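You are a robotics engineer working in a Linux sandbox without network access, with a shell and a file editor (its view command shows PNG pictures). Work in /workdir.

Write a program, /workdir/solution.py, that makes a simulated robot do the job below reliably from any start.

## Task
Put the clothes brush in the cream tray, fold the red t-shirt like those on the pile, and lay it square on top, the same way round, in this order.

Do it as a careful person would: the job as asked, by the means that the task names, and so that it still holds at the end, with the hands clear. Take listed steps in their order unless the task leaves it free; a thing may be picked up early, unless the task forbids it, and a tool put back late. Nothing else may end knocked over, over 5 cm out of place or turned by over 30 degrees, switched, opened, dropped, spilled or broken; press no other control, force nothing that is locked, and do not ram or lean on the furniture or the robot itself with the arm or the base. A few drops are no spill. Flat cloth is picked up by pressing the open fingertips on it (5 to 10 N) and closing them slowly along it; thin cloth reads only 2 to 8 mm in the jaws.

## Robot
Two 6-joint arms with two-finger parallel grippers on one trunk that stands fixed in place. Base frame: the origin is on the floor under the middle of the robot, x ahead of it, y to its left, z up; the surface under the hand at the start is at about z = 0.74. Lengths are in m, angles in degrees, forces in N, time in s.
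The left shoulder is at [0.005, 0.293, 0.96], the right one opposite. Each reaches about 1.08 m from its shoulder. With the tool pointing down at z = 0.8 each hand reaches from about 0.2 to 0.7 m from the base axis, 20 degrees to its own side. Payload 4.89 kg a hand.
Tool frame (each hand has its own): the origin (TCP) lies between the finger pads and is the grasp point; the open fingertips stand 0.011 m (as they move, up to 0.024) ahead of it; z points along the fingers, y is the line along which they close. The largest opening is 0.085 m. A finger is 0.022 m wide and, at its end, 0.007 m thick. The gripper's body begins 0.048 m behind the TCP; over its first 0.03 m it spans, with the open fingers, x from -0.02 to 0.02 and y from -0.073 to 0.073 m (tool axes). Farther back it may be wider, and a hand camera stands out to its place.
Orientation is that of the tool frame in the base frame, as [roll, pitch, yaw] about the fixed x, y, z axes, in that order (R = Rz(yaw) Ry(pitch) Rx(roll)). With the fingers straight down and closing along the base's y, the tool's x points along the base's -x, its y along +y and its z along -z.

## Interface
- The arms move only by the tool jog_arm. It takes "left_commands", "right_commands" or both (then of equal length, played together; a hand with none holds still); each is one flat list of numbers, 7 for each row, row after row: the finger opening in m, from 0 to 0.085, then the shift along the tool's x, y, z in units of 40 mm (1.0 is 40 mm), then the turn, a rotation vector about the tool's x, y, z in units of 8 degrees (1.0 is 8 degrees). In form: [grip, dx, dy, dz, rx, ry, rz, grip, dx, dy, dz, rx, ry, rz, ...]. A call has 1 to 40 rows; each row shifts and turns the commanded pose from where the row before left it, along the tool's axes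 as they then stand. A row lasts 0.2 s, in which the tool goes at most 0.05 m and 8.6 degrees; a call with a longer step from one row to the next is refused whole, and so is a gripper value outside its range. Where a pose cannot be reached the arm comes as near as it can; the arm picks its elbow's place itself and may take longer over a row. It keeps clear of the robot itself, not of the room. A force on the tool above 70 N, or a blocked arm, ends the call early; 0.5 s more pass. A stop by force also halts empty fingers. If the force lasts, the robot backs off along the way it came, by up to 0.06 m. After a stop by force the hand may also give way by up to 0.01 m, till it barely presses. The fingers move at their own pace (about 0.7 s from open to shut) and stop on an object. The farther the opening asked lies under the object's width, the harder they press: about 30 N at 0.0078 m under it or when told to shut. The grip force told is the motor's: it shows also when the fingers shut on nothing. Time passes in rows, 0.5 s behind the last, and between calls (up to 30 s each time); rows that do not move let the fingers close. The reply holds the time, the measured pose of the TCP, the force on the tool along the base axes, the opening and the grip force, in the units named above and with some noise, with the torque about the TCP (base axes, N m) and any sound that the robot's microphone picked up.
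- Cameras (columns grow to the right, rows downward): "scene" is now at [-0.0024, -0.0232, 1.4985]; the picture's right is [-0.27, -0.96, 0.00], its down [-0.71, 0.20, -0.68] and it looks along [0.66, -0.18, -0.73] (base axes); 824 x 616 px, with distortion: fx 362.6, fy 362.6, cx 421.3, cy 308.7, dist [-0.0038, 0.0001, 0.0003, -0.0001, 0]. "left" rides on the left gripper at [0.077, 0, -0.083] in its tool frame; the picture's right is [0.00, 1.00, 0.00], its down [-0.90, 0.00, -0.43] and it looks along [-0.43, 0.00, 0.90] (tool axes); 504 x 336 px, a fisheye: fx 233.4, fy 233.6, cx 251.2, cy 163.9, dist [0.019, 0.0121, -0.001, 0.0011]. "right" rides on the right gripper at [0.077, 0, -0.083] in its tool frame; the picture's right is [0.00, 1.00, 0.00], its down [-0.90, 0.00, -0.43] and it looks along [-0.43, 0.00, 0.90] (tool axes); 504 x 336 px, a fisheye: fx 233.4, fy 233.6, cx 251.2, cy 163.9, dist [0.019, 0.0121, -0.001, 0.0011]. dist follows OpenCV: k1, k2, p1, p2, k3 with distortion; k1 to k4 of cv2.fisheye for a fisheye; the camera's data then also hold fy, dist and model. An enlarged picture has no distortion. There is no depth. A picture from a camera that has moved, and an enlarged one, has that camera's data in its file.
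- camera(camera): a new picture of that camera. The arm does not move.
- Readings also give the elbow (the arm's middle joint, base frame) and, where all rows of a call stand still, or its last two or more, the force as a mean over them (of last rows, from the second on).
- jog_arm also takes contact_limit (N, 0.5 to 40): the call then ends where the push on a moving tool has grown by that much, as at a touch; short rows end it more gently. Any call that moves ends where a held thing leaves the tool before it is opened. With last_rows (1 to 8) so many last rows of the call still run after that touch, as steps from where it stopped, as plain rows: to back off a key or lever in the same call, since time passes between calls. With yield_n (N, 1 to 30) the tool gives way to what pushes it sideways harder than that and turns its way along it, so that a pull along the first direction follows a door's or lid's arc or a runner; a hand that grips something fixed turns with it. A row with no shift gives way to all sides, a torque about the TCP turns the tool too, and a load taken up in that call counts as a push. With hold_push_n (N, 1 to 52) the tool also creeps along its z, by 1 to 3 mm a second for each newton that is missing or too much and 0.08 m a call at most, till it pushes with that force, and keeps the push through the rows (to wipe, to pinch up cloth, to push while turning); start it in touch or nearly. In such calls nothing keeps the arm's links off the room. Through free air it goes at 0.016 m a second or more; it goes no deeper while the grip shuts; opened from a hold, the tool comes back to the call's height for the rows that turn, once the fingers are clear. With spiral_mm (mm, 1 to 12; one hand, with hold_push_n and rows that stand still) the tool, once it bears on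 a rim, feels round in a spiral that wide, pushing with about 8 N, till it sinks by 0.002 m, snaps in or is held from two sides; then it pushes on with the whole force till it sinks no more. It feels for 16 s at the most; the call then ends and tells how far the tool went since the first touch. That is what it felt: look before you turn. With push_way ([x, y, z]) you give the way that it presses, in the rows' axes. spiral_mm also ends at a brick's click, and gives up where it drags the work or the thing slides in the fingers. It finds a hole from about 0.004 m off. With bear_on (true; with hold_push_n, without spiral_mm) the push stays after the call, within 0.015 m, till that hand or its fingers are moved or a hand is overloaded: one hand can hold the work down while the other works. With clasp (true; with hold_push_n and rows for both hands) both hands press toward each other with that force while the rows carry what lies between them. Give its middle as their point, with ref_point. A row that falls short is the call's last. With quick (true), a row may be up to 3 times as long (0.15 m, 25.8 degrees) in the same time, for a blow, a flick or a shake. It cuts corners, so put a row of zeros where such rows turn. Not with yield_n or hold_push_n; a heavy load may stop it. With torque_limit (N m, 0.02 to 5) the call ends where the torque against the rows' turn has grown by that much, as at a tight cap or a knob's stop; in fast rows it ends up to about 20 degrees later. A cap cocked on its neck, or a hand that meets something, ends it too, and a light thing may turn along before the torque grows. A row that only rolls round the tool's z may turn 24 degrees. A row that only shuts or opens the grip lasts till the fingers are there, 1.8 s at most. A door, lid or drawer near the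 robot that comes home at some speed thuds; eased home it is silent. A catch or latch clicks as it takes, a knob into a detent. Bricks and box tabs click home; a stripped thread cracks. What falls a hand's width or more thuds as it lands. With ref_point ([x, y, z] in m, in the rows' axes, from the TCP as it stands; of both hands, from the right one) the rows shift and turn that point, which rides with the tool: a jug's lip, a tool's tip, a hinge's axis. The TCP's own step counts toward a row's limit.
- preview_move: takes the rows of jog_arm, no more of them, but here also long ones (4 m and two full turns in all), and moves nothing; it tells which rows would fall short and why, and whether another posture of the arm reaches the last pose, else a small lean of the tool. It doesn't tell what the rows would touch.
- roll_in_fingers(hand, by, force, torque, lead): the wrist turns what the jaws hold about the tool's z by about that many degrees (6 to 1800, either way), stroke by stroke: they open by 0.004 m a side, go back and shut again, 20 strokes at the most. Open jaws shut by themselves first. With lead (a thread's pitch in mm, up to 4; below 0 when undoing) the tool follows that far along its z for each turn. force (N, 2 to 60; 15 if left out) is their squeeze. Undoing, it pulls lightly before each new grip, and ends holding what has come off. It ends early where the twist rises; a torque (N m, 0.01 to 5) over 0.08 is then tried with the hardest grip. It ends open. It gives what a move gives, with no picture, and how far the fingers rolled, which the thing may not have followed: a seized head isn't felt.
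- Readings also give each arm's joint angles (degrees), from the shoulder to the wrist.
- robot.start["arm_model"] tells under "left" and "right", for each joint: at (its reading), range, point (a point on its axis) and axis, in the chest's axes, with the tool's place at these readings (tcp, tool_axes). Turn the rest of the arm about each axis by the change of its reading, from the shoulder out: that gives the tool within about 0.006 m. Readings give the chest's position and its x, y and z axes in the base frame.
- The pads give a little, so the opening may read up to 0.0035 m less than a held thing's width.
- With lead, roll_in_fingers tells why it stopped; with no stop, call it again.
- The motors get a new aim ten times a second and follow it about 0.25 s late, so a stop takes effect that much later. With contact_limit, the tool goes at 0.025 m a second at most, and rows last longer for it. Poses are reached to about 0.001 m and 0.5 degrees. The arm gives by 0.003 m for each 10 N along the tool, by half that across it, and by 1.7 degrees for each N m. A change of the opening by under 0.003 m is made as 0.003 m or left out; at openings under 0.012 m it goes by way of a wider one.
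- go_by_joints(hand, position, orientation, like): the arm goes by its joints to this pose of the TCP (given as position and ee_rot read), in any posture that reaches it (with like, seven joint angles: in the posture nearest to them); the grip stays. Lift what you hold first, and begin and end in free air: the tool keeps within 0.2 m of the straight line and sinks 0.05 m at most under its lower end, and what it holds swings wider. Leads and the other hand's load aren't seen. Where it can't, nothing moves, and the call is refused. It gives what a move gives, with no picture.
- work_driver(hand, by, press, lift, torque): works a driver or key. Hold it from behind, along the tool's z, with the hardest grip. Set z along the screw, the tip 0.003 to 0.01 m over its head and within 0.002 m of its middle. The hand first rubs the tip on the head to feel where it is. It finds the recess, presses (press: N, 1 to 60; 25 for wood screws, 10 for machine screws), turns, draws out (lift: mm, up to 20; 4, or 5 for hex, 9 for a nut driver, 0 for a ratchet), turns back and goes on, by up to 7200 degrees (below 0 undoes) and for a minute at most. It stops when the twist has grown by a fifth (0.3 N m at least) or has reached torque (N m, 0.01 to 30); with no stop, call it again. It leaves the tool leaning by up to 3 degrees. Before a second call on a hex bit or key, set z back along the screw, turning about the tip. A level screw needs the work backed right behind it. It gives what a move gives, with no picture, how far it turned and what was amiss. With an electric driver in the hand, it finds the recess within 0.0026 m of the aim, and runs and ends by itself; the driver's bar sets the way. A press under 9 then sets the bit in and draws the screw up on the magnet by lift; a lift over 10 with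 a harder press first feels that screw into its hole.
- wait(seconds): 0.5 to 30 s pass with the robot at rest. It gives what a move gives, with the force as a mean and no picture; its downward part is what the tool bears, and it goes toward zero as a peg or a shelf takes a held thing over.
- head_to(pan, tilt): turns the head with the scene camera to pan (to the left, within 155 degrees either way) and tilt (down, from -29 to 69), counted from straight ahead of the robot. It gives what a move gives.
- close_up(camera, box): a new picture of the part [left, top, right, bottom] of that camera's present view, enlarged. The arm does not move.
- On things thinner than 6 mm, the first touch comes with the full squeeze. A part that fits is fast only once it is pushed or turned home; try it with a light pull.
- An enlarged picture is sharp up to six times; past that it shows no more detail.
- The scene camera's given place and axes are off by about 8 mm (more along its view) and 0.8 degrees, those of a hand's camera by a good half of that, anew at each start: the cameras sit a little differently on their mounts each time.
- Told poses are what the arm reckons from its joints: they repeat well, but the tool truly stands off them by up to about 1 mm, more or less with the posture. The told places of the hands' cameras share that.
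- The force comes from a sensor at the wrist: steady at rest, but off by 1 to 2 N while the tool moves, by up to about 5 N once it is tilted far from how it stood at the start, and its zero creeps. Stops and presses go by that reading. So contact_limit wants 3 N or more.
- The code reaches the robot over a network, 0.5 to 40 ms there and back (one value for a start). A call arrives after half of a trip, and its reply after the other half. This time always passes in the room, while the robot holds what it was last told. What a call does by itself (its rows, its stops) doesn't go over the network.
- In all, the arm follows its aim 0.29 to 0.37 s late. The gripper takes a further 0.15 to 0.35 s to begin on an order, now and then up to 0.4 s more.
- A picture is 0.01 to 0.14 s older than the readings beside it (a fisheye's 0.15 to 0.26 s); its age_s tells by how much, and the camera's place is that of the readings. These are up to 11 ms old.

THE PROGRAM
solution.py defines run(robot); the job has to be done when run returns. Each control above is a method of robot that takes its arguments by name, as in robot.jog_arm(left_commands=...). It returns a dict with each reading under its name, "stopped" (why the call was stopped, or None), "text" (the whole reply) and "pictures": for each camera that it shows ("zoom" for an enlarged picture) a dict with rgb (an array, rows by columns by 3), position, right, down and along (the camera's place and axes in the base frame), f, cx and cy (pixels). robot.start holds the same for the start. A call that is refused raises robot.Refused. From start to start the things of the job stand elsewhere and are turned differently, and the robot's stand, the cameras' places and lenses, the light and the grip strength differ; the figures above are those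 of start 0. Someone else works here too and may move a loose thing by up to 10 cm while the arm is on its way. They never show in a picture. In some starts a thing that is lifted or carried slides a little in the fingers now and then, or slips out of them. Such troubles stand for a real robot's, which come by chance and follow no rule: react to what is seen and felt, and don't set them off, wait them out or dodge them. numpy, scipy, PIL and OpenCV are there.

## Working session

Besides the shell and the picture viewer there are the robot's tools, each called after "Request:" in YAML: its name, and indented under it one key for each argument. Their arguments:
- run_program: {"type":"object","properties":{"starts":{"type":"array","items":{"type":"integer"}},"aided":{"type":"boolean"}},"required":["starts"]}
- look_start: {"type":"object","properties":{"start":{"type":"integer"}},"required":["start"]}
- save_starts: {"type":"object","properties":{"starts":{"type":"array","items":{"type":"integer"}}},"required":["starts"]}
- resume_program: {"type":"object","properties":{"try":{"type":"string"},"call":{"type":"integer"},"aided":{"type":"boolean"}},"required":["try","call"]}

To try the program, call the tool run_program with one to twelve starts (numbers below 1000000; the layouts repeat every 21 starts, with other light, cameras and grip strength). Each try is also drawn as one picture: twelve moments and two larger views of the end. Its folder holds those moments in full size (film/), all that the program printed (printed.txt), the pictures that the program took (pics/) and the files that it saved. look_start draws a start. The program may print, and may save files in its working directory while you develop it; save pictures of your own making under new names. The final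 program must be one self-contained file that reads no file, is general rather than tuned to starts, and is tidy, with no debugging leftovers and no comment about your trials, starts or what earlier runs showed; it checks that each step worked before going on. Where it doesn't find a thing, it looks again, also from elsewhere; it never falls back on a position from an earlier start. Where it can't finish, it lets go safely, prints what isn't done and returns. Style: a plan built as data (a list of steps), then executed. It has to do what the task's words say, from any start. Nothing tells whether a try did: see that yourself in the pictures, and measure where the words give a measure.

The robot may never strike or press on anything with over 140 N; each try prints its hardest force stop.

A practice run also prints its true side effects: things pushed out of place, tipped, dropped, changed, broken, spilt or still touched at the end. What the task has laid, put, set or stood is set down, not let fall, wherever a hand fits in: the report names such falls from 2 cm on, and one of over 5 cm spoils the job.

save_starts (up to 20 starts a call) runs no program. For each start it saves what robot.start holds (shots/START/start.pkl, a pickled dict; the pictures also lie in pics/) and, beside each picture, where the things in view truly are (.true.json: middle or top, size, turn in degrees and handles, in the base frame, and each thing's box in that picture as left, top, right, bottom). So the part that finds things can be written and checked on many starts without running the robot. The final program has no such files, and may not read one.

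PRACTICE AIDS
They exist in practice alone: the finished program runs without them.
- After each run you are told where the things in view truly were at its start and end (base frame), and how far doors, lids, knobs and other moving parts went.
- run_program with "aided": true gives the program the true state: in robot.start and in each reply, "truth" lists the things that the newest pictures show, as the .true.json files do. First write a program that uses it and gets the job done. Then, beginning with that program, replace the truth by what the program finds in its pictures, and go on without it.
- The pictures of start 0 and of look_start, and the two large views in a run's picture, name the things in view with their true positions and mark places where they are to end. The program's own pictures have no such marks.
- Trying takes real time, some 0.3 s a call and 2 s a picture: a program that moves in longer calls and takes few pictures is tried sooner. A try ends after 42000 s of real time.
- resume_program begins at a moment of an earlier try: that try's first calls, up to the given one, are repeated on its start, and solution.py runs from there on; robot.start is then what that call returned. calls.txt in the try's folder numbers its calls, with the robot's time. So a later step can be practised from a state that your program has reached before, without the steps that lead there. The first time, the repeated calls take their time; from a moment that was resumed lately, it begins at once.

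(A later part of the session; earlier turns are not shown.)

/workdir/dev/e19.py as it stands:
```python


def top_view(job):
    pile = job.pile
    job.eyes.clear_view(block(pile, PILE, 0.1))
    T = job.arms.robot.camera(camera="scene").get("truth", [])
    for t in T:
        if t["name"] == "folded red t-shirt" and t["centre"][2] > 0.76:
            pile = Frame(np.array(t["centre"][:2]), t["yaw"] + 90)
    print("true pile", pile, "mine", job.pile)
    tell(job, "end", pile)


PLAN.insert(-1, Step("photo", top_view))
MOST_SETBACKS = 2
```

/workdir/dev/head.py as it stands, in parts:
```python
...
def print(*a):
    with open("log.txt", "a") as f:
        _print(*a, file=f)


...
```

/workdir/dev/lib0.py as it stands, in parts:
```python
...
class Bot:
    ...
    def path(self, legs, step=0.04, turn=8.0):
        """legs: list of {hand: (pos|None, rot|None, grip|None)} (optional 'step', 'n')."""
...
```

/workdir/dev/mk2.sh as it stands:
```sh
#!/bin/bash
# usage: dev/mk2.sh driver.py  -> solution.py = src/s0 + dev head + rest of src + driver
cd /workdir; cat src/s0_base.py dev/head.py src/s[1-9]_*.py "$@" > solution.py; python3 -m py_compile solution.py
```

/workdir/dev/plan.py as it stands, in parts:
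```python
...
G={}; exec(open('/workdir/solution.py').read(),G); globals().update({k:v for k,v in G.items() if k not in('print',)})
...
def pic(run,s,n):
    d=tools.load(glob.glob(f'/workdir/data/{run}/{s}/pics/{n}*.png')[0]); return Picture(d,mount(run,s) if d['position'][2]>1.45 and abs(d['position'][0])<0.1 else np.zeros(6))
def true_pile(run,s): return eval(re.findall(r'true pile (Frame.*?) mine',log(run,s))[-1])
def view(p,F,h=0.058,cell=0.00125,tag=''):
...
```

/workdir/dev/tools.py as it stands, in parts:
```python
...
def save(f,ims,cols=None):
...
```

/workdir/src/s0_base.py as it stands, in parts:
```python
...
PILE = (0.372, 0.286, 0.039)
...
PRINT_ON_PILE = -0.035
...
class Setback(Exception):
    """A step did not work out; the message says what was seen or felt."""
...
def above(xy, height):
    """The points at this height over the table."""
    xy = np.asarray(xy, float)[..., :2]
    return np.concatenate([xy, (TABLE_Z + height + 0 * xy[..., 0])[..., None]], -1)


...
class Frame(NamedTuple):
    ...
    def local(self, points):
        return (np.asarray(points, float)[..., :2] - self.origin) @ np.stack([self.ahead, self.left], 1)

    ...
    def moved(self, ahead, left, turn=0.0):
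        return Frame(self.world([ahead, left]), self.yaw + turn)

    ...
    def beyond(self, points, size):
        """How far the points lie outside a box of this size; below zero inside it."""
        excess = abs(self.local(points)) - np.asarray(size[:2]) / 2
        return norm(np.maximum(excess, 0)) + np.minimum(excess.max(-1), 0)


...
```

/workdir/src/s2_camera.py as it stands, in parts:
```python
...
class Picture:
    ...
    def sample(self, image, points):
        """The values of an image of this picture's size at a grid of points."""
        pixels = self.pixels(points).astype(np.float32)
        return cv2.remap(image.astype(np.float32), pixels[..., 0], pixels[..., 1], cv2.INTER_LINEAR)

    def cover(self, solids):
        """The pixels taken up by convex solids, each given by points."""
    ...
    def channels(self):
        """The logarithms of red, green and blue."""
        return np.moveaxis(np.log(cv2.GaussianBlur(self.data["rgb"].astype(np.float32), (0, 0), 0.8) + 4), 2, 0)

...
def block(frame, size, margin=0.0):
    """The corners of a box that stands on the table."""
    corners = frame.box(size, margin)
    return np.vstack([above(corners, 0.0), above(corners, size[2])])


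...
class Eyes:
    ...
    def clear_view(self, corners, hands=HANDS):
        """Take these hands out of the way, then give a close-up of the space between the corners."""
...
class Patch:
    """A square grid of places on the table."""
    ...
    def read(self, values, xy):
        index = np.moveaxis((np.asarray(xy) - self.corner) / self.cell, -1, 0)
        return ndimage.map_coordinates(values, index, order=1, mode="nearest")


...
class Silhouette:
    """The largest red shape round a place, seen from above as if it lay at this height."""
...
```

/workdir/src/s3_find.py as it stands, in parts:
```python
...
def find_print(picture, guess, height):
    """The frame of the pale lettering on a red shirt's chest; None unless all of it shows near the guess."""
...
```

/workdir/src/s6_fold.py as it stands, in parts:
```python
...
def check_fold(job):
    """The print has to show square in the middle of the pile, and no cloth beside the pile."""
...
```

```bash
cd /workdir && cat src/s5_job.py
```

```text
# ---------------------------------------------------------------- what the steps share

class Job:
    """The robot, and what it has seen of the table and the things on it."""

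    def __init__(self, robot):
        self.arms = Arms(robot)
        self.eyes = Eyes(robot, self.arms)
        self.table = self.tray = self.pile = self.pile_home = None
        self.pile_top = PILE[2]

    def views(self, near):
        """Pictures for a search: round a place, of the whole table, of each part of it, and from the hands."""
        if near is not None:
            yield self.eyes.clear_view(above(Frame(near, self.table.yaw).box((0.55, 0.55)), 0.02)), near
        for ahead, left, size in ((-0.1, 0, (0.6, 1.3)), (0, 0.4, (0.8, 0.7)), (0, -0.4, (0.8, 0.7)), (0, 0, (0.8, 0.7))):
            yield self.eyes.clear_view(above(self.table.moved(ahead, left).box(size), 0.02)), None
        for hand in HANDS:
            self.arms.move({hand: Pose(self.table.at(-0.05, 0.25 * SIDE[hand], 0.4), self.table.yaw, UPRIGHT, 0.085)})
            yield self.eyes.from_hand(hand), None

    def seek(self, name, finder, near=None, **details):
        for picture, place in self.views(near):
            found = finder(picture, self.table, place, **details)
            if found is not None:
                return found
        raise Setback(f"the {name} is nowhere to be seen")

    def see_pile(self):
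        self.pile = self.arms.things[PILE] = self.seek("pile", find_pile, self.pile and self.pile.origin, top=self.pile_top)

    def see_tray(self, others=()):
        self.tray = self.arms.things[TRAY] = self.seek("tray", find_tray, self.tray and self.tray.origin, others=others)

    def see_table(self, picture):
        table = self.table = find_table(picture)
        self.arms.walls = [(table.world([TABLE[0] / 2 - 0.01, 0]), -table.ahead), (table.world([0, -TABLE[1] / 2 - 0.03]), table.left)]

    def shirt_in(self, picture, middle, half=0.6):
        return Silhouette(picture, middle, picture.cover([block(self.pile, PILE, 0.018)]), half=half, table=self.table)

    def see_shirt(self):
        """The shirt's silhouette, wherever it lies beside the pile."""
        def finder(picture, table, near):
            shirt = self.shirt_in(picture, table.origin, 0.85)
            return shirt if shirt.area > 0.015 else None

        return self.seek("red t-shirt", finder)

    def view_shirt(self, frame, size, hands=HANDS):
        """A clear picture of this part of the table, and the shirt's silhouette in it."""
        picture = self.eyes.clear_view(above(frame.box(size), 0.0), hands)
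        return picture, self.shirt_in(picture, frame.origin, max(size) * 0.7)

    def pinch(self, spots, **details):
        if min(self.tray.beyond(xy, TRAY) for xy, _ in spots.values()) < 0.035:
            raise Setback("the cloth lies too near the tray to be pinched")
        pinch(self.arms, spots, **details)

    def room_at(self, xy, shirt):
        """The distance from each place to the nearest thing or edge of the table."""
        return np.min([-shirt.depth(xy), self.pile.beyond(xy, PILE), self.tray.beyond(xy, TRAY), -self.table.beyond(xy, TABLE)], 0)

    def places(self, cell):
        ahead, left = np.meshgrid(*(np.arange(-size / 2, size / 2, cell) for size in TABLE))
        return self.table.world(np.stack([ahead.ravel(), left.ravel()], 1))

    def best_site(self, outline, stops, heading, turn, later_pile=None):
        """The frame in which a cloth of this outline lies clear, and each (hand, ahead, left, height) is in reach."""
        xy, outline, best = self.places(0.015), subdivided(np.asarray(outline, float), 0.04), (np.inf, None)
        patch = Patch(self.table.origin, 1.6, 0.005)
        costs = (3000 * np.maximum(0.03 - self.tray.moved(0, 0.5).beyond(patch.xy, (TRAY[0], TRAY[1] + 1)), 0),
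                 1500 * np.maximum(0.03 - self.pile.moved(0, -0.5).beyond(patch.xy, (PILE[0], PILE[1] + 1)), 0),
                 100 * np.maximum(PILE[1] / 2 - (later_pile or self.pile).local(patch.xy)[..., 1], 0),
                 1500 * np.maximum(0.03 + self.table.beyond(patch.xy, TABLE), 0))
        for yaw in heading + np.arange(-turn, turn + 1, 5):
            turned = Frame(np.zeros(2), yaw)
            cells = tuple(((xy[:, None] + turned.world(outline) - patch.corner) / patch.cell).round().astype(int).T)
            cost = 0.3 * abs(yaw - heading) + sum(c[cells].max(0) for c in costs)
            for hand, ahead, left, height in stops:
                place = xy + turned.world([ahead, left])
                reach = norm(above(place, height) - ARM_BASE[hand])
                cost += 60 * np.maximum(reach - 0.8, 0) + 1500 * np.maximum(reach - 1.01, 0) + 1e4 * np.maximum(reach - 1.05, 0)
                cost += 300 * np.maximum(0.52 - norm(place), 0) + 600 * np.maximum(0.36 - norm(place - ARM_BASE[hand][:2]), 0)
            if cost.min() < best[0]:
                best = (cost.min(), Frame(xy[np.argmin(cost)], yaw))
        print("   site %.0f" % best[0], best[1])  # DEV
        return best[1]


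# ---------------------------------------------------------------- looking round

def showing_options(job, hand, shirt, distance, used):
    """Poses that show a fingertip to the scene camera against the bare table, about so far from the robot."""
    eye, backdrop = job.eyes.wide.position, job.places(0.05)
    backdrop = above(backdrop[job.room_at(backdrop, shirt) > 0.09], 0.0)
    low, high = (backdrop + (eye - backdrop) * height / (eye[2] - TABLE_Z) for height in (0.08, 0.2))
    pos = np.vstack([low[job.room_at(low[:, :2], shirt) > 0.09], high])
    sight = angle_of(pos - eye)
    steepness = np.degrees(np.arctan2(eye[2] - pos[:, 2], norm((pos - eye)[:, :2])))
    tilt = -np.clip(steepness - 35, 0, 30)[:, None] * unit(sight)
    yaw = bearing(hand, pos) + wrap(sight + 90 - bearing(hand, pos), 180)
    postures = arm_posture(hand, pos, yaw, tilt)[1]
    hidden = [share_hidden(eye, p[None] - 0.02 * UP, balls[None], slice(-14))[0] for p, balls in zip(pos, postures)]
    cost = 150 * abs(norm(pos[:, :2]) - distance) + abs(sight - job.table.yaw - SIDE[hand] * 25) + 300 * np.array(hidden)
    return Options(pos, yaw, tilt, cost + 200 * (pos[:, 2] - TABLE_Z) + sum(300 * np.maximum(0.25 - norm(pos - p), 0) for p in used))


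def fit_mount(sightings):
    """The camera's turn and shift that best explain where the fingertips showed; a sighting at odds with the rest is left out."""
    def misfit(mount):
        seen = [(Picture(data, mount).pixels(end) - pixel) / data["f"] / 0.0015 for data, end, pixel in sightings]
        return np.concatenate([*seen, mount / [0.012, 0.012, 0.012, 0.008, 0.008, 0.012]])

    fit = least_squares(misfit, np.zeros(6))
    if fit.cost < 12:
        return fit.cost, fit.x, sightings
    fewer = (fit_mount(sightings[:k] + sightings[k + 1:]) for k in range(len(sightings)))
    return min(fewer, key=lambda result: result[0] - 12 * len(result[2]))


def calibrate(job, shirt):
    """Find how the scene camera sits on its mount, by looking at the fingertips in several places."""
    arms, eyes, sightings = job.arms, job.eyes, []
    for distance in (0.5, 0.95, 0.7, 0.85):
        used = [end for _, end, _ in sightings]
        poses = arms.choose({h: showing_options(job, h, shirt, distance, used) for h in HANDS}, {h: Pose(grip=0.0) for h in HANDS})
        high = {h: pose.raised_to(0.24) for h, pose in poses.items()}
        arms.move(high, poses)
        for hand in HANDS:
            pose = arms.measured(hand)
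            picture = eyes.close_up(pose.pos + 0.09 * np.vstack([np.eye(3), -np.eye(3)]) - 0.03 * UP)
            end, pixel = find_fingertip(picture, pose)
            if pixel is not None:
                sightings.append((picture.data, end, pixel))
        arms.move(high)
        _, mount, sightings = fit_mount(sightings)
        if len(sightings) >= 4:
            break
    eyes.mount = mount
    print("mount", eyes.mount.round(4).tolist(), len(sightings), "%.1f" % _)  # DEV


def look_round(job):
    eyes = job.eyes
    first = eyes.wide
    job.see_table(first)
    eyes.turn_to(job.table.at(-0.05, 0.05, 0.1))
    job.see_tray()
    job.see_pile()
    calibrate(job, job.see_shirt())
    job.see_table(Picture(first.data, eyes.mount, first.arm_balls))
    job.see_tray()
    job.see_pile()


# ---------------------------------------------------------------- the brush

def brush_in(job, picture, near):
    """The brush's frame and the height of its top: on the pile, else in the tray or on the table."""
    for top in (PILE[2] + BRUSH[2], BRUSH[2]):
        brush = find_brush(picture, job.table, top, near)
        if brush is not None and (top == BRUSH[2] or job.pile.beyond(brush.origin, PILE) < 0):
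            return brush, top + 0.004 * (job.tray.beyond(brush.origin, TRAY) < 0)
    return None


def carrying_poses(arms, hand, source, target):
    """The cheapest way to hold the brush at both (frame, top): its cost, and the two poses."""
    flip, turn, lean = (a.ravel() for a in np.meshgrid([-180.0, 0, 180], [-180.0, 0, 180], np.arange(-40.0, 41, 5)))
    first = source[0].yaw + flip
    second = first + wrap(target[0].yaw - first, 180) + turn
    cost, poses = 0.5 * abs(lean) + 0.2 * abs(second - first) + 0.05 * abs(first - bearing(hand, source[0].origin)), []
    for (frame, top), yaw in ((source, first), (target, second)):
        poses.append(Pose(above(frame.origin, top - 0.002), yaw, lean[:, None] * unit(yaw)))
        cost = cost + arm_posture(hand, poses[-1].pos + 0.04 * UP, *poses[-1][1:3])[0] + arms.room_cost(arm_posture(hand, *poses[-1][:3])[1])
    k = np.argmin(cost)
    return cost[k], [Pose(p.pos, p.yaw[k], p.tilt[k]) for p in poses]


def grip_brush(job, hand, source, target, shirt):
    """Look at the brush from close by, and shut the fingers on it."""
    arms, eyes, (brush, top) = job.arms, job.eyes, source
    on_shirt = shirt.depth(brush.origin[None])[0] > -0.03 and job.pile.beyond(brush.origin, PILE) > 0
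    take = carrying_poses(arms, hand, source, target)[1][0]
    view = take.shifted(-(0.2 if on_shirt else 0.09) * take.along / -take.along[2])._replace(grip=0.08)
    arms.go({hand: view.raised_to(0.24)}, {hand: view})
    picture = eyes.from_hand(hand)
    seen = find_brush(picture, job.table, top, brush.origin)
    if seen is None:
        return
    if on_shirt:
        eyes_at = np.array([eyes.wide.position, picture.position])
        rays = above([brush.origin, seen.origin], top) - eyes_at
        point = eyes_at[1] + rays[1] * np.linalg.lstsq(rays.T * [1, -1], eyes_at[1] - eyes_at[0], rcond=None)[0][1]
        seen, top = Frame(point[:2], seen.yaw), float(np.clip(point[2] - TABLE_Z, top, 0.18))
    take = carrying_poses(arms, hand, (seen, top), target)[1][0]
    if abs(job.tray.beyond(seen.world([(0, s) for s in np.linspace(-0.05, 0.05, 21)]), TRAY)).min() < 0.008:
        take = take.raised_to(TRAY[2] + 0.002 + finger_reach(BRUSH[1]))
    print("grip", hand, seen, "top %.3f" % top, take.pos, on_shirt)  # DEV
    arms.go({hand: take.shifted(0.04 * UP)})
    if not arms.move({hand: take, "exact": True}, contact_limit=10):
        arms.move({hand: arms.aim[hand].shifted(0.004 * UP), "exact": True})
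    arms.move({hand: Pose(grip=0.02), "exact": True})


def carry_brush(job, hand, source, target, shirt):
    """Take the brush from one (frame, top) to the other. Gives up, with an empty hand, if it loses it."""
    arms, eyes, in_tray = job.arms, job.eyes, target[0] is job.tray
    grip_brush(job, hand, source, target, shirt)
    take = arms.aim[hand]
    turns = wrap(target[0].yaw - take.yaw, 180) + np.array([-180.0, 0, 180])
    options = Options(above(np.tile(target[0].origin, (3, 1)), target[1]), take.yaw + turns,
                      norm(take.tilt) * unit(angle_of(take.tilt) + turns), 0.2 * abs(turns))
    put = arms.choose({hand: options}, arms.aim)[hand]

    def holding():
        return 0.025 < arms.opening(hand) < 0.06

    def travel(goal):
        start = arms.aim[hand]
        way = [start.towards(goal, share) for share in np.linspace(0, 1, 2 + int(norm(goal.pos - start.pos) / 0.045))]
        xy = np.array([pose.pos[:2] for pose in way])
        heights = np.max([np.interp(-shirt.depth(xy), [0.07, 0.2], [0.22, 0.085]), np.interp(job.pile.beyond(xy, PILE), [0.07, 0.12], [0.1, 0.085])], 0)
        return arms.move(*({hand: pose._replace(pos=above(p, z))} for pose, p, z in zip(way, xy, heights))) and holding()

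    arrived = holding() and travel(put)
    for _ in range(3):
        if not (arrived and in_tray and tray_has_moved(eyes.close_up(block(job.tray, TRAY, 0.14)), job.table, job.tray, arms.aim[hand])):
            break
        arrived = travel(put.shifted(np.append(0.22 * SIDE[hand] * job.table.left, 0)))
        job.tray = find_tray(eyes.close_up(block(job.tray, TRAY, 0.14)), job.table, job.tray.origin) or job.tray
        turn = wrap(job.tray.yaw - put.yaw, 180)
        put = Pose(above(job.tray.origin, target[1]), put.yaw + turn, norm(put.tilt) * unit(angle_of(put.tilt) + turn))
        arrived = arrived and travel(put)
    if arrived:
        arms.move({hand: put.shifted(0.03 * UP), "exact": True}, step=0.025)
    if holding():
        arms.move({hand: Pose(above(arms.aim[hand].pos, 0.02)), "exact": True}, step=0.005, contact_limit=3)
    print("brush", hand, arms.opening(hand), arms.aim[hand], str(arms.reply["stopped"])[:60])  # DEV
    arms.move({hand: Pose(grip=0.056), "exact": True}, {hand: Pose(arms.aim[hand].pos + 0.06 * UP), "exact": True})


def stow_brush(job):
    """Bring the brush to the tray; by way of the table if neither hand reaches both."""
    near = job.pile.origin
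    for _ in range(9):
        brush, top = job.seek("brush", lambda picture, table, place: brush_in(job, picture, place), near)
        job.see_tray([block(brush, BRUSH, 0.003)])
        if job.tray.beyond(brush.box(BRUSH), TRAY).max() < -0.002:
            return
        shirt = job.see_shirt()
        source, target = (brush, top), (job.tray, BRUSH[2] + 0.004)
        costs = {h: carrying_poses(job.arms, h, source, target)[0] for h in HANDS}
        if min(costs.values()) > 80:
            xy = job.places(0.02)
            reach = np.max([norm(xy - ARM_BASE[h][:2]) for h in HANDS], 0)
            spot = xy[np.argmin(np.maximum(reach, 0.8) + 0.05 * norm(xy - job.tray.origin) + 5 * np.maximum(0.1 - job.room_at(xy, shirt), 0))]
            target = (Frame(spot, angle_of(spot * [1, 0.5])), BRUSH[2])
            costs = {h: carrying_poses(job.arms, h, source, target)[0] for h in HANDS}
        carry_brush(job, min(costs, key=costs.get), source, target, shirt)
        near = target[0].origin
    raise Setback("the brush does not come to lie in the tray")


def check_brush(job):
    brush = find_brush(job.eyes.clear_view(block(job.tray, TRAY, 0.14)), job.table, BRUSH[2], job.tray.origin)
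    if brush is not None and job.tray.beyond(brush.origin, TRAY) > 0:
        stow_brush(job)


# ---------------------------------------------------------------- the pile

def slide_pile(job, place, tolerance):
    """Push the pile sideways with the open fingers till it stands at this place."""
    arms = job.arms
    for _ in range(4):
        job.see_pile()
        pile = job.pile
        drift, way = pile.local(place.origin)
        if abs(way) < tolerance:
            return
        push, goal = np.sign(way) * pile.left, pile.moved(np.clip(drift, -0.3 * abs(way), 0.3 * abs(way)), way)
        course = (goal.origin - pile.origin) / abs(way)
        start, end = pile.origin - course * (PILE[1] / 2 + 0.04), goal.origin - course * PILE[1] / 2
        yaw, lean, cant = (a.ravel() for a in np.meshgrid(pile.yaw + np.array([-90.0, 90]), np.arange(0.0, 41, 5), np.arange(-12.0, 33, 4)))
        opening = np.minimum(0.07, 0.025 / np.sin(np.radians(abs(cant) + 1e-6)))
        tilt = lean[:, None] * push + cant[:, None] * pile.ahead
        poses, cost = [touching(Pose(None, yaw, tilt), xy, 0.005, opening) for xy in (start, end)], {}
        del arms.things[PILE]
        for hand in HANDS:
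            postures = [arm_posture(hand, *pose[:3]) for pose in poses]
            cost[hand] = abs(lean - 30) + 3 * abs(cant) + 0.05 * abs(yaw - arms.aim[hand].yaw) + sum(s + arms.room_cost(b) for s, b in postures)
        hand = min(cost, key=lambda h: cost[h].min())
        k = np.argmin(cost[hand])
        start, end = (Pose(pose.pos[k], yaw[k], tilt[k], opening[k]) for pose in poses)
        print("push", hand, "%.3f %.3f" % (way, drift), cant[k], lean[k], "cost %.0f" % cost[hand][k])  # DEV
        arms.move({hand: start.raised_to(0.2)}, {hand: start.shifted(0.04 * UP)}, {hand: start, "exact": True, "step": 0.02},
                  {hand: end, "exact": True, "step": 0.02})
        clear = arms.aim[hand].shifted(np.append(-0.025 * push, 0.004))
        arms.move({hand: clear, "exact": True}, {hand: clear.raised_to(0.2)})
        job.pile = goal
    raise Setback("the pile does not slide to its place")
```

```bash
cd /workdir && cat src/s6_fold.py src/s7_plan.py; cat dev/t_top.py
```

```text
# ---------------------------------------------------------------- the shirt

HALF_LINE = 0.322
SIDE_LINE = 0.15
SIDE_SPOT = 0.218

# The hands' way, as (ahead, height, lean), for laying the halved shirt down toward the robot.
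HALVING_WAY = [(0.46, 0.43, 0), (0.28, 0.28, 10), (0.12, 0.14, 25), (0.02, 0.035, 38)]

# Their way across the pile: out, drawing the shirt's lower side flat over the pile's edge, and back in an arc
# that lays the body on it while the upper side trails under.
WAY_OUT = [(0.38, 0.55, 0), (0.27, 0.41, -10), (-0.02, 0.385, -20), (-0.19, 0.345, -30)]
WAY_BACK = [(-0.12, 0.335, -30), (-0.03, 0.3, -30), (0.05, 0.22, -35), (0.09, 0.12, -45), (0.152, 0.075, -50)]


def laying_way(length):
    """The hands' way, as (ahead, height) from where the cloth's end is to lie, for laying it out away from the robot."""
    return [(-0.1, length + 0.04), (0.1, length - 0.06), (0.27, length - 0.22), (length, 0.04)]


def both_hands(width, way):
    return [(h, ahead, SIDE[h] * width / 2, height) for h in HANDS for ahead, height, *_ in way]


def free_hands(job):
    """After a setback: one hand keeps the shirt if it has it, and what else is held is let go."""
    arms = job.arms
    keeping = [h for h in HANDS if h in arms.holding and has_cloth(arms, h)][:1]
    let_go(arms, [h for h in HANDS if h not in keeping], 0.06)
    arms.move({h: arms.aim[h].raised_to(0.25) for h in HANDS})


def set_down(job):
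    """Lower the shirt, if a hand holds it, onto the free part of the table."""
    arms = job.arms
    for hand in list(arms.holding):
        site = job.best_site(0.15 * unit(np.arange(0, 360, 45)), [(h, 0, 0, 0.7) for h in HANDS], 0, 0)
        high = Pose(site.at(0, 0, 0.75), bearing(hand, site.origin), UPRIGHT)
        arms.move({hand: arms.aim[hand].raised_to(0.5)}, {hand: high}, {hand: high._replace(pos=site.at(0, 0, 0.06))})
        let_go(arms, [hand], 0.06)


def make_room(job):
    """Push the pile away from the tray if the shirt would not fit between them."""
    if job.pile_home is None:
        job.see_pile()
        job.pile_home = job.pile
    set_down(job)
    pile, tray = (job.table.local(corners)[:, 1] for corners in (job.pile_home.box(PILE), job.tray.box(TRAY)))
    gap, spare = tray.min() - pile.max(), pile.min() + TABLE[1] / 2 - 0.12
    way = min(0.72 - gap, spare) if gap < 0.67 else 0
    far_out = norm(job.pile_home.world([0, -PILE[1] / 2 - way]) - ARM_BASE["right"][:2]) > 0.88
    slide_pile(job, job.pile_home.moved(-0.3 * way * far_out, -way), 0.03)


def take_up(job):
    """Get hold of the shirt with the right hand: by the top of its heap, else by the side that is to lie on the right."""
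    arms, eye = job.arms, job.eyes.wide.position
    if job.pile_top > PILE[2]:
        job.pinch({"right": (job.pile.world([0.125, -0.07]), job.pile.yaw)}, thickness=PILE[2] + 0.008)
        job.pile_top = PILE[2]
        return
    for height in (0.11, 0.07, None):
        shirt = job.see_shirt()
        middle = shirt.points.mean(0)
        if height is None or shirt.area > 0.1:
            break
        middle += (eye[:2] - middle) * 0.028 / (eye[2] - TABLE_Z)
        grab = Pose(above(middle, height), bearing("right", middle), UPRIGHT, 0.06)
        arms.go({"right": grab.raised_to(0.22)}, {"right": grab}, {"right": Pose(grip=0.0), "exact": True})
        arms.move({"right": arms.aim["right"].raised_to(0.3)})
        print("grab", height, "area %.3f" % shirt.area, arms.opening("right"), arms.reply["time"])  # DEV
        if has_cloth(arms, "right"):
            arms.holding.add("right")
            return
    picture, shirt = job.view_shirt(Frame(middle, job.table.yaw), (0.8, 0.9))
    side = 1 if len(find_letters(picture, shirt)) > 10 else -1
    job.pinch({"right": find_tip(shirt, middle + 0.5 * unit(job.table.yaw + 45 * side))})


def watching_options(job, hand, xy):
    """Poses from which this hand's camera looks level at the space over a place, and past the pile."""
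    turn, distance, lean = (a.ravel() for a in np.meshgrid(np.arange(20.0, 151, 10), [0.28, 0.36], [60.0, 70]))
    yaw = job.table.yaw - SIDE[hand] * turn
    before_pile = np.maximum(35 - abs(wrap(yaw - angle_of(job.pile.origin - xy))), 0)
    return Options(above(xy - distance[:, None] * unit(yaw), 0.22), yaw, lean[:, None] * unit(yaw), 0.2 * turn + 3 * before_pile - 100 * distance - 0.3 * lean)


def measure_hang(job, hand):
    """How far the shirt hangs down from this hand: roughly as the head sees it, then as the other hand does."""
    arms, other, pile = job.arms, OTHER[hand], block(job.pile, PILE, 0.018)
    top = arms.aim[hand]
    rough = hang_length(job.eyes.look(), top.pos, pile) or 0.5
    top = top._replace(pos=above(top.pos, min(rough + 0.15, 0.85)))
    watch = arms.choose({other: watching_options(job, other, top.pos[:2])}, {hand: top, other: Pose(grip=0.085)})
    carry(arms, {other: arms.aim[other].raised_to(0.22)}, {hand: top, **watch})
    print("rough %.3f" % rough, watch)  # DEV
    return min(hang_length(job.eyes.from_hand(other), top.pos, pile) or rough, 0.81)


def catch_lowest_end(job, hand):
    """Let the shirt hang from this hand, trail its lowest end on the table and pinch that with the other."""
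    arms, other = job.arms, OTHER[hand]
    site = job.best_site([(-0.07, 0.1), (0.28, 0.1), (0.28, -0.1), (-0.07, -0.1)],
                         [(hand, -0.06, 0, 0.84), (hand, 0.31, 0, 0.6), (other, 0, 0, 0)], job.table.yaw + SIDE[hand] * 60, 40)
    top = Pose(site.at(-0.06, 0, 0.85), bearing(hand, site.origin), UPRIGHT)
    carry(arms, {hand: arms.aim[hand].towards(top, 0.3).raised_to(0.5)}, {hand: top})
    length = measure_hang(job, hand)
    carry(arms, {hand: top._replace(pos=site.at(-0.06, 0, length + 0.04))},
          {hand: top._replace(pos=site.at(0.31, 0, max(length - 0.17, 0.15))), "step": 0.04})
    tell(job, "hang %.3f" % length)  # DEV
    shirt = job.view_shirt(site.moved(0.03, 0), (0.36, 0.4), [other])[1]
    job.pinch({other: find_tip(shirt, site.world([0.4, 0]), site.local(shirt.points)[:, 0] < 0.17)})
    return length


def hand_over(arms, hand):
    """This hand lets go, once the other has lifted its end."""
    giver, taker = arms.aim[hand], arms.aim[OTHER[hand]]
    apart = np.append(unit(angle_of(taker.pos - giver.pos)), 0)
    carry(arms, {hand: Pose(above(giver.pos, 0.4), tilt=UPRIGHT), OTHER[hand]: Pose(above(giver.pos + 0.33 * apart, 0.42), tilt=UPRIGHT)})
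    let_go(arms, [hand], 0.07)


def lay_out(job, hold, site, length):
    """Lay the hanging cloth on the site, as far out as the hands reach, and let go. Gives the line at which it ends."""
    way = laying_way(length)
    end = length
    while max(norm(pose.pos - ARM_BASE[h]) for h, pose in hold.at(site, end, 0.04).items()) > 1.04 and end > 0.3:
        end -= 0.01
    floor = PILE[2] * any(job.pile.beyond(pose.pos, PILE) < 0.03 for pose in hold.at(site, end, 0).values())
    hold.lay(site, way[:-1] + [(end, floor + min(0.05 + 0.5 * (length - end), 0.1)), (end, floor + 0.04)], 0.045, 0.04)
    return site.moved(end, 0)


def open_out(job):
    """Pass the shirt from hand to hand by its lowest end till they hold opposite corners, and lay it out so."""
    arms = job.arms
    if not arms.holding:
        take_up(job)
    (hand,) = arms.holding
    for long_enough in (np.inf, 0.68, 0.66, 0.0):
        length = catch_lowest_end(job, hand)
        if length > long_enough:
            break
        hand_over(arms, hand)
        hand = OTHER[hand]
    site = job.best_site([(0.46, 0.39), (0.2, 0.33), (0, 0.15), (0, -0.15), (0.2, -0.28), (0.46, -0.39)],
                         both_hands(0.74, laying_way(0.46)[::3]), 0, 60)
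    hold = Hold(arms)
    hold.straighten_hands()
    hold.width = min(length - 0.1, 0.6)
    carry(arms, hold.at(site, -0.05, 0.54))
    hold.tauten(0.85, 3)
    hold.width -= 0.012
    width = hold.width
    tell(job, "diag hold")  # DEV
    line = lay_out(job, hold, site, 0.46)
    shirt = job.view_shirt(site.moved(0.24, 0), (0.66, 0.95))[1]
    tell(job, "diag laid")  # DEV
    job.sleeves = find_sleeves(shirt, line, width)
    print("sleeves", job.sleeves)  # DEV


def lay_flat(job):
    """Hang the shirt by its sleeves and lay it flat, face up and with the hem toward the robot."""
    arms, length = job.arms, SLEEVE_SPOTS[0, 0] - 0.01
    site = job.best_site(np.clip(SHIRT, [0, -0.31], [0.56, 0.31]),
                         both_hands(0.5, [laying_way(length)[1], (0.49, 0.05)]) + both_hands(2 * SIDE_SPOT, [(HALF_LINE + 0.1, 0)]), 0, 60)
    job.pinch(job.sleeves, thickness=0.0015)
    hold = Hold(arms)
    lift = hold.at(hold.frame, 0, 0.2)
    hold.straighten_hands()
    hold.width = min(hold.width, 0.46)
    carry(arms, lift, hold.at(site, 0.1, 0.55), hold.at(site, -0.1, length + 0.07))
    hold.tauten(0.75, 3)
    tell(job, "sleeve hold")  # DEV
    lay_out(job, hold, site, length)
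    picture, shirt = job.view_shirt(site.moved(0.3, 0), (0.8, 0.8))
    tell(job, "flat laid")  # DEV
    job.shirt, sides = square_up(shirt, site, np.linspace(0.05, HALF_LINE, 6))
    letters = job.shirt.local(find_letters(picture, shirt))  # DEV
    print("print", len(letters), len(letters) and np.percentile(letters, [1, 50, 99], axis=0).T.tolist())  # DEV
    if not 0.42 < sides.sum(0)[-1] < 0.52:
        raise Setback("the shirt does not lie flat")
    job.half_widths = dict(zip(HANDS, sides[:, -1]))


def folding_place(job):
    """The nearest place for the pile at which both hands reach across it."""
    def cost(pile):
        reach = max(norm(pile.at(-0.02 - 0.135 * SIDE[h], left, height) - ARM_BASE[h]) for h in HANDS for left, height, _ in WAY_OUT[1:] + WAY_BACK)
        overhang = job.table.beyond(pile.box(PILE), TABLE).max()
        return abs(job.pile_home.local(pile.origin)) @ [0.2, 1] + 5 * max(reach - 1.06, 0) + 3 * max(overhang, 0)

    return min((job.pile_home.moved(slant * way, way) for way in np.arange(0, 0.55, 0.01) for slant in (0, -0.1, -0.22)), key=cost)


def fold_in_half(job):
    """Lift the shirt by both sides at half its length, and lay it down with the chest on top."""
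    arms, flat = job.arms, job.shirt
    site = job.best_site([(0, 0.24), (0.12, 0.3), (0.3, 0.3), (0.37, 0.08), (0.37, -0.08), (0.3, -0.29), (0.12, -0.29), (0, -0.24)],
                         both_hands(2 * SIDE_SPOT, HALVING_WAY[::3]) + [("left", 0.03, 0.143, 0), ("right", 0.33, 0.143, 0)],
                         job.table.yaw / 2, 20 + abs(job.table.yaw) // 5 * 5, folding_place(job))
    job.pinch({h: (flat.world([HALF_LINE, SIDE[h] * (job.half_widths[h] - 0.022)]), flat.yaw - 90 * SIDE[h]) for h in HANDS}, thickness=0.0007, firmness=3)
    hold = Hold(arms)
    hold.width += 0.025
    carry(arms, hold.at(hold.frame, 0, 0.15), hold.at(site, *HALVING_WAY[0]), step=0.04)
    hold.tauten(hold.width + 0.05, 5)
    tell(job, "half hold w %.3f T %.1f" % (hold.width, hold.tension()))  # DEV
    hold.lay(site, HALVING_WAY[1:], 0.028, 0.03)
    job.shirt = site


def check_halved(job):
    """Measure the halved shirt: its middle line by the print, and its length from the fold to the collar."""
    picture, shirt = job.view_shirt(job.shirt.moved(0.18, 0), (0.55, 0.75))
    frame = square_up(shirt, job.shirt, [0.025, 0.04, 0.055])[0]
    letters = frame.local(find_letters(picture, shirt))
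    print("print", len(letters), len(letters) and np.percentile(letters, [1, 50, 99], axis=0).T.tolist())  # DEV
    if len(letters) < 100:
        raise Setback("the shirt's print is not on top")
    job.shirt = frame = frame.moved(0, np.percentile(letters[:, 1], [2, 98]).mean())
    across = np.linspace(-0.15, 0.15, 13)
    lengths = shirt.extent(frame.world([(0, s) for s in across]), frame.ahead) + np.interp(abs(across), [0, 0.05, 0.075, 0.1, 0.15], [0.019, 0.013, 0.002, 0.02, 0.04])
    job.length = np.median(lengths)
    outline = frame.local(shirt.patch.xy[abs(shirt.depths) < 0.0012])
    job.left_outline = outline[outline[:, 1] > 0.12]
    print("length %.3f" % job.length, lengths - job.length), tell(job, "halved", frame)  # DEV
    if abs(job.length - PILE[0]) > 0.022 or np.ptp(lengths) > 0.04:
        raise Setback("the halved shirt is askew, or not as long as those on the pile")


def draw_pile_near(job):
    slide_pile(job, folding_place(job), 0.015)


def fold_onto_pile(job):
    """Lift the halved shirt along its left fold line, and lay it on the pile so that both sides come to lie under it."""
    arms, length = job.arms, job.length
    # The pile may have shoved the shirt along, so its left side is found again first.
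    shirt = follow(job.view_shirt(job.shirt.moved(0.18, 0.2), (0.5, 0.55))[1], job.shirt, job.left_outline)
    job.pinch({"left": (shirt.world([0.025, SIDE_LINE]), shirt.yaw),
               "right": (shirt.world([min(length - 0.065, 0.65 - length), SIDE_LINE]), shirt.yaw + 180)}, thickness=0.0035, firmness=3)
    hold = Hold(arms)
    site = job.pile.moved(shirt.local(hold.frame.origin)[0] - length / 2 + 0.004, 0, 90)
    carry(arms, hold.at(hold.frame, 0, 0.1))
    hold.tauten(hold.width + 0.03, 5)
    out = [hold.at(site.moved(0, -0.005), *stop) for stop in WAY_OUT]
    carry(arms, hold.at(hold.frame, -0.09, 0.3), hold.at(hold.frame, -0.1, 0.48), out[0], step=0.04)
    tell(job, "side hold w %.3f T %.1f" % (hold.width, hold.tension()), job.pile)  # DEV
    carry(arms, *out[1:], step=0.035)
    tell(job, "turn", job.pile)  # DEV
    hold.lay(site, WAY_BACK, 0.03, 0.025)
    job.pile_top = PILE[2] + 0.022


def check_fold(job):
    """The print has to show square in the middle of the pile, and no cloth beside the pile."""
    picture = job.eyes.clear_view(block(job.pile, PILE, 0.1))
    shirt = Silhouette(picture, job.pile.origin, height=job.pile_top, half=0.35)
    letters = job.pile.local(find_letters(picture, shirt, job.pile_top))
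    if len(letters) < 300:
        raise Setback("the shirt's print does not show on top")
    low, high = np.percentile(letters, [2, 98], axis=0)
    beside = picture.red & ~picture.cover([block(job.pile, (*PILE[:2], job.pile_top), 0.027)])
    overhang = (shirt.mask & (picture.sample(beside, above(shirt.patch.xy, job.pile_top)) > 0.5)).sum() * shirt.patch.cell ** 2
    print("check", len(letters), low, high, "overhang %.5f" % overhang)  # DEV
    if overhang > 0.0005 or abs(low[1] + high[1]) / 2 > 0.025 or abs(high[0] - 0.012) > 0.03:
        raise Setback("the shirt does not lie square on the pile")


def push_pile_back(job):
    if job.pile_home is not None:
        slide_pile(job, job.pile_home, 0.015)


# ---------------------------------------------------------------- the plan

class Step(NamedTuple):
    """What is to be done and how; from which step on to try again after a setback (None: from this one), and how often."""
    aim: str
    do: Callable
    again: Callable = None
    tries: int = 3


PLAN = [
    Step("find the table, the tray and the pile", look_round),
    Step("put the brush in the tray", stow_brush),
    Step("make room beside the pile", make_room),
    Step("open the shirt out", open_out, tries=8),
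    Step("lay the shirt flat", lay_flat, again=open_out, tries=6),
    Step("fold the shirt in half", fold_in_half, again=open_out, tries=6),
    Step("get the halved shirt straight and face up", check_halved, again=open_out, tries=6),
    Step("see that the brush is still in the tray", check_brush),
    Step("bring the pile within reach of both hands", draw_pile_near),
    Step("fold the shirt's sides under and lay it on the pile", fold_onto_pile, again=make_room, tries=5),
    Step("get the shirt square on the pile", check_fold, again=make_room, tries=4),
]
TIDYING_UP = [Step("push the pile back to its place", push_pile_back)]


def carry_out(job, steps):
    """Do the steps in their order. If one uses up its tries, let go and give those that are not done."""
    index, setbacks = 0, Counter()
    while index < len(steps):
        step = steps[index]
        print("==", step.do.__name__, job.arms.reply["time"])  # DEV
        try:
            step.do(job)
            index += 1
        except Setback as setback:
            print(f"Could not {step.aim}: {setback}.")
            _print("SETBACK", step.do.__name__, setback), tell(job, "failed")  # DEV
            free_hands(job)
            setbacks[step] += 1
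            if setbacks.total() >= MOST_SETBACKS:  # DEV
                setbacks[step] = step.tries  # DEV
            if setbacks[step] == step.tries:
                set_down(job)
                break
            index = [s.do for s in steps].index(step.again or step.do)
    return steps[index:]


def run(robot):
    job = Job(robot)
    not_done = carry_out(job, PLAN) + carry_out(job, TIDYING_UP)
    if not_done:
        print("Not done:", "; ".join(step.aim for step in not_done) + ".")
    else:
        print("The brush is in the tray, and the shirt lies folded on the pile.")
import sys; sys.path.insert(0,'/workdir/dev')
from plan import *
ims=[]
for a in sys.argv[1:]:
    run,s,n=a.split(':'); p=pic(run,s,n); F=true_pile(run,s)
    x,l=np.meshgrid(np.arange(0.22,-0.24,-0.0025),np.arange(0.18,-0.18,-0.0025),indexing='ij'); g=above(F.world(np.stack([x,l],-1)),0.055)
    r,gr,b=(p.sample(c,g) for c in p.channels)
    sat=cv2.GaussianBlur(r-gr,(0,0),1.2); inner=(abs(l)<0.115)&(x>-0.15)&(x<0.075)
    letters=ndimage.binary_dilation(ndimage.binary_closing((gr>np.median(gr[inner])+0.8)&(abs(l)<0.1)&(abs(x+0.03)<0.07),iterations=6),iterations=5)
    grad=ndimage.gaussian_gradient_magnitude(r,1.2)
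    use=inner&~letters
    print(a,'sat %.2f'%np.median(sat[inner]),'grad p50 %.3f p99 %.3f'%tuple(np.percentile(grad[use],[50,99])),(grad[use]>0.03).sum(),(grad[use]>0.05).sum())
    A=np.clip(128+(sat-np.median(sat[inner]))*250,0,255); B=np.clip(grad*3000,0,255)*(0.5+0.5*use)
    rgb=np.stack([p.sample(p.data['rgb'][...,c],g) for c in range(3)],-1)
    ims.append(np.vstack([rgb,np.dstack([A]*3),np.dstack([B]*3)]).astype(np.uint8))
tools.save('/tmp/m.png',ims,len(ims))
```

```bash
cd /workdir && cat dev/sub.py dev/plan.py dev/ds.sh dev/keep.sh dev/lg.sh; ls data data/027 data/032; ls | head -50
```

```text
def sub(path, a, b):
    path='/workdir/'+path
    s=open(path).read(); assert s.count(a)==1, (path, a, s.count(a)); open(path,'w').write(s.replace(a,b))
"""plan.py run start:pic ... : rectified views in the true pile frame (from the log), pile outline and +-2.5 cm"""
import sys, os, re, glob, numpy as np, cv2
sys.path.insert(0,'/workdir/dev'); os.chdir('/tmp')
import tools
G={}; exec(open('/workdir/solution.py').read(),G); globals().update({k:v for k,v in G.items() if k not in('print',)})
from numpy import array
def log(run,s): return open(f'/workdir/data/{run}/{s}/log.txt').read()
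def mount(run,s): return np.array(eval(re.search(r'^mount (\[.*?\])',log(run,s) if '\nmount' in log(run,s) else log('027',s),re.M)[1]))
def pic(run,s,n):
    d=tools.load(glob.glob(f'/workdir/data/{run}/{s}/pics/{n}*.png')[0]); return Picture(d,mount(run,s) if d['position'][2]>1.45 and abs(d['position'][0])<0.1 else np.zeros(6))
def true_pile(run,s): return eval(re.findall(r'true pile (Frame.*?) mine',log(run,s))[-1])
def view(p,F,h=0.058,cell=0.00125,tag=''):
    a,l=np.meshgrid(np.arange(0.24,-0.24,-cell),np.arange(0.19,-0.19,-cell),indexing='ij')
    g=above(F.world(np.stack([a,l],-1)),h)
    im=np.stack([p.sample(p.data['rgb'][...,c],g) for c in range(3)],-1); im=(255*(im/255.)**0.75).astype(np.uint8).copy()
    for m,c in((0,(0,255,0)),(0.025,(0,0,255)),(-0.025,(0,0,255))):
        q=subdivided(F.local(F.box(PILE,m)),0.006)
        for x,y in q: cv2.circle(im,(int((0.19-y)/cell),int((0.24-x)/cell)),0,c,-1)
    cv2.putText(im,tag,(2,11),0,0.4,(0,0,0),1)
    return im
if __name__=='__main__':
    run=sys.argv[1]; ims=[]
    for a in sys.argv[2:]:
        s,n=a.split(':'); ims.append(view(pic(run,s,n),true_pile(run,s),tag=a))
    tools.save('/tmp/m.png',ims,min(len(ims),5 if len(ims)!=6 else 3))
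#!/bin/bash
cd /workdir; sh dev/mk2.sh dev/e19.py; python3 dev/sites.py "$@" 2>&1 | sed -E 's/\|(hang|diag|sleeve|flat|half|halved|side|turn)//g; s/site /s/g; s/push (.)[a-z]* ([-0-9.]*) [-0-9.]* [-0-9.]* [-0-9.]* cost /\1\2 c/g' | cut -c1-200
#!/bin/bash
# keep.sh run : copy pictures and logs to data/
for d in /workdir/runs/$1_start*; do s=${d##*start}; mkdir -p /workdir/data/$1/$s; cp -r $d/pics $d/calls.txt /workdir/data/$1/$s/; cp $d/log.txt $d/printed.txt /workdir/data/$1/$s/ 2>/dev/null; done
#!/bin/bash
# short log: dev/lg.sh run start [from-step]
sed -n "/${3:-.}/,\$p" /workdir/runs/$1_start$2/log.txt | grep -v "box (" | grep -v "   tip " | sed -E 's/([0-9]\.[0-9]{4})[0-9]+/\1/g; s/Frame\(origin=array//g; s/ real [0-9]+//; s/, /,/g; s/ y-?[0-9]+ t\[[^]]*\]//g' | cut -c1-${W:-260}
data:
014
018
019
021
025
026
027
028
029
030
031
032

data/027:
0
11
12
3
6
9

data/032:
3
__pycache__
data
dev
pics
runs
shots
solution.py
src
start0
```

```bash
cd /workdir && cat > /tmp/ed.py <<'EOF'
import sys; sys.path.insert(0,'/workdir/dev')
from sub import sub
s=open('/workdir/src/s6_fold.py').read()
a=s.index('def check_fold'); b=s.index('def push_pile_back')
new='''def check_fold(job):
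    """The print has to show square in the middle of the pile, the top has to be smooth, and no cloth may hang beside it."""
    pile, top = job.pile, job.pile_top
    picture = job.eyes.clear_view(block(pile, PILE, 0.1))
    lettering = find_print(picture, pile, top)
    if lettering is None:
        raise Setback("the shirt's print does not show on top")
    shirt = Silhouette(picture, pile.origin, height=top, half=0.35)
    beside = picture.red & ~picture.cover([block(pile, (*PILE[:2], top), 0.027)])
    overhang = (shirt.mask & (picture.sample(beside, above(shirt.patch.xy, top)) > 0.5)).sum() * shirt.patch.cell ** 2
    print("check", pile.local(lettering.origin), "turn %.1f overhang %.5f pleats %.5f" % (lettering.yaw - pile.yaw, overhang, pleated_area(picture, pile, top)))  # DEV
    if overhang > 0.0005 or abs(pile.local(lettering.origin)).max() > 0.025 or abs(lettering.yaw - pile.yaw) > 8:
        raise Setback("the shirt does not lie square on the pile")
    if pleated_area(picture, pile, top) > 0.002:
        raise Setback("the folded shirt is not smooth")


'''
open('/workdir/src/s6_fold.py','w').write(s[:a]+new+s[b:])
open('/workdir/src/s4_shirt.py','a').write('''

def pleated_area(picture, pile, height):
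    """How much of the folded shirt's top, the lettering and the collar apart, shows the sharp shadow of a pleat."""
    patch = Patch(pile.origin, 0.22, 0.0025)
    red, green = (picture.sample(channel, above(patch.xy, height)) for channel in picture.channels[:2])
    top = pile.moved(-0.037, 0).beyond(patch.xy, (0.225, 0.23)) < 0
    letters = (green > np.median(green[top]) + 0.8) & (pile.moved(-0.02, 0).beyond(patch.xy, (0.16, 0.2)) < 0)
    letters = ndimage.binary_dilation(ndimage.binary_closing(letters, iterations=6), iterations=5)
    return (top & ~letters & (ndimage.gaussian_gradient_magnitude(red, 1.2) > 0.05)).sum() * patch.cell ** 2
''')
EOF
python3 /tmp/ed.py; sh dev/mk2.sh dev/e19.py; ls data/031/* data/032/3/pics data/031/*/pics | head -40; grep -h "check\|true pile" data/03[12]/*/log.txt data/027/{12,9,6}/log.txt | cut -c1-220; ls data/027/12/pics | tail -5;  ls data/027/9/pics | tail -5; ls data/027/6/pics | tail -5
```

```text
data/031/6:
calls.txt
log.txt
pics
printed.txt

data/031/6/pics:
154_zoom.json
154_zoom.png
155_scene.json
155_scene.png
156_scene.json
156_scene.png
157_scene.json
157_scene.png
158_scene.json
158_scene.png
167_scene.json
167_scene.png
169_scene.json
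169_scene.png
173_zoom.json
173_zoom.png
174_scene.json
174_scene.png
183_scene.json
183_scene.png
185_scene.json
185_scene.png
189_zoom.json
189_zoom.png
190_scene.json
190_scene.png

data/032/3/pics:
163_zoom.json
163_zoom.png
164_scene.json
164_scene.png
165_scene.json
true pile Frame(origin=array([ 0.722, -0.296]), yaw=-7.0) mine
true pile Frame(origin=array([ 0.722, -0.296]), yaw=-7.0) mine
true pile Frame(origin=array([ 0.645, -0.337]), yaw=-8.0) mine
true pile Frame(origin=array([ 0.645, -0.337]), yaw=-8.0) mine
== check_halved 193.3
== check_brush 197.0
true pile Frame(origin=array([ 0.576, -0.089]), yaw=18.0) mine Frame(origin=array([ 0.583, -0.099]), yaw=17.5)
== check_fold 244.7
check 626 [-0.073 -0.059] [0.006 0.069] overhang 0.00000
== check_halved 186.8
== check_brush 189.9
true pile Frame(origin=array([ 0.78 , -0.303]), yaw=-15.0) mine Frame(origin=array([ 0.78 , -0.306]), yaw=-15.75)
== check_fold 236.1
check 651 [-0.075 -0.054] [0.013 0.074] overhang 0.00000
== check_halved 193.9
== check_brush 197.4
true pile Frame(origin=array([ 0.722, -0.296]), yaw=-7.0) mine Frame(origin=array([ 0.722, -0.301]), yaw=-7.5)
== check_fold 242.9
check 560 [-0.07  -0.055] [0.014 0.077] overhang 0.00000
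172_scene.png
173_zoom.json
173_zoom.png
175_zoom.json
175_zoom.png
168_zoom.png
170_zoom.json
170_zoom.png
176_zoom.json
176_zoom.png
169_zoom.png
170_zoom.json
170_zoom.png
175_zoom.json
175_zoom.png
```

```bash
cd /workdir && cat > dev/t_chk.py <<'EOF'
import sys; sys.path.insert(0,'/workdir/dev')
from plan import *
G['print']=lambda *a:None
for a in sys.argv[1:]:
    run,s,n=a.split(':'); p=pic(run,s,n); F=true_pile(run,s); top=PILE[2]+0.022
    L=find_print(p,F.moved(PRINT_ON_PILE,0),top)
    shirt = Silhouette(p, F.origin, height=top, half=0.35)
    beside = p.red & ~p.cover([block(F, (*PILE[:2], top), 0.027)])
    overhang = (shirt.mask & (p.sample(beside, above(shirt.patch.xy, top)) > 0.5)).sum() * shirt.patch.cell ** 2
    print(a, L and (F.local(L.origin).round(3), round(L.yaw-F.yaw,1)), 'over %.5f pleat %.5f'%(overhang,pleated_area(p,F,top)))
EOF
ls data/032/3/pics | tail -4; python3 dev/t_chk.py 031:6:173 031:6:189 032:3:182 027:12:173 027:9:170 027:6:170
```

```text
202_zoom.json
202_zoom.png
203_scene.json
203_scene.png
031:6:173 (array([-0.01 ,  0.004]), 11.0) over 0.00000 pleat 0.00090
031:6:189 (array([-0.006,  0.008]), 1.0) over 0.00000 pleat 0.00339Traceback (most recent call last):
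  File "/workdir/dev/t_chk.py", line 5, in <module>
    run,s,n=a.split(':'); p=pic(run,s,n); F=true_pile(run,s); top=PILE[2]+0.022
                            ~~~^^^^^^^^^
  File "/workdir/dev/plan.py", line 10, in pic
    d=tools.load(glob.glob(f'/workdir/data/{run}/{s}/pics/{n}*.png')[0]); return Picture(d,mount(run,s) if d['position'][2]>1.45 and abs(d['position'][0])<0.1 else np.zeros(6))
                 ~~~~~~~~~~~~~~~~~~~~~~~~~~~~~~~~~~~~~~~~~~~~~~~~~~~^^^
IndexError: list index out of range
```

```bash
cd /workdir && ls data/032/3/pics | grep zoom.png | tr '\n' ' '; grep -h "truth\|^end" data/031/6/log.txt data/032/3/log.txt | grep -A1 "^end" | grep truth | cut -c1-330; python3 dev/t_chk.py 032:3:184 032:3:202 027:12:173 027:9:170 027:6:170 2>&1 | tail -7
```

```text
163_zoom.png 184_zoom.png 202_zoom.png      truth [[0.125, 0.072, 0.044], [0.101, -0.03, 0.041], [0.044, 0.048, 0.043], [0.049, 0.014, 0.044], [0.178, 0.008, 0.041]] 0.31 0.819 [[0.164, 0.15], [-0.169, 0.139], [-0.174, -0.142], [0.161, -0.14]]
     truth [[0.103, -0.01, 0.045], [0.046, -0.019, 0.045], [0.029, 0.04, 0.041], [0.031, -0.114, 0.046], [0.174, 0.001, 0.041]] 0.28 0.834 [[0.174, 0.112], [-0.181, 0.1], [-0.195, -0.137], [0.153, -0.144]]
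     truth [[0.086, 0.085, 0.056], [0.024, -0.02, 0.044], [0.018, 0.044, 0.041], [0.028, 0.021, 0.044], [0.167, 0.009, 0.041]] 0.32 0.816 [[-0.194, 0.14], [-0.212, -0.142], [0.138, -0.145], [0.156, 0.142]]
     truth [[0.083, 0.066, 0.058], [0.002, -0.042, 0.044], [-0.0, 0.017, 0.04], [0.025, -0.031, 0.044], [0.137, 0.004, 0.041]] 0.3 0.82 [[-0.201, 0.104], [-0.227, -0.165], [0.127, -0.151], [0.152, 0.115]]
032:3:184 (array([-0.027,  0.006]), 5.6) over 0.00000 pleat 0.00044
032:3:202 (array([-0.033, -0.004]), 1.0) over 0.00064 pleat 0.00283
027:12:173 (array([-0.022, -0.006]), 5.3) over 0.00000 pleat 0.00047
027:9:170 (array([-0.022,  0.007]), 10.4) over 0.00000 pleat 0.00025
027:6:170 (array([-0.016,  0.006]), 5.3) over 0.00000 pleat 0.00114
```

```bash
cd /workdir && cat > /tmp/v.py <<'EOF'
import sys; sys.path.insert(0,'/workdir/dev')
from plan import *
ims=[]
for a in sys.argv[1:]:
    run,s,n=a.split(':'); ims.append(view(pic(run,s,n),true_pile(run,s),tag=a))
tools.save('/tmp/m.png',ims,min(len(ims),5))
EOF
cp /tmp/v.py dev/v.py; python3 dev/v.py 031:6:173 032:3:184 027:12:173 027:9:170 027:6:170
```

```text
(no output)
```

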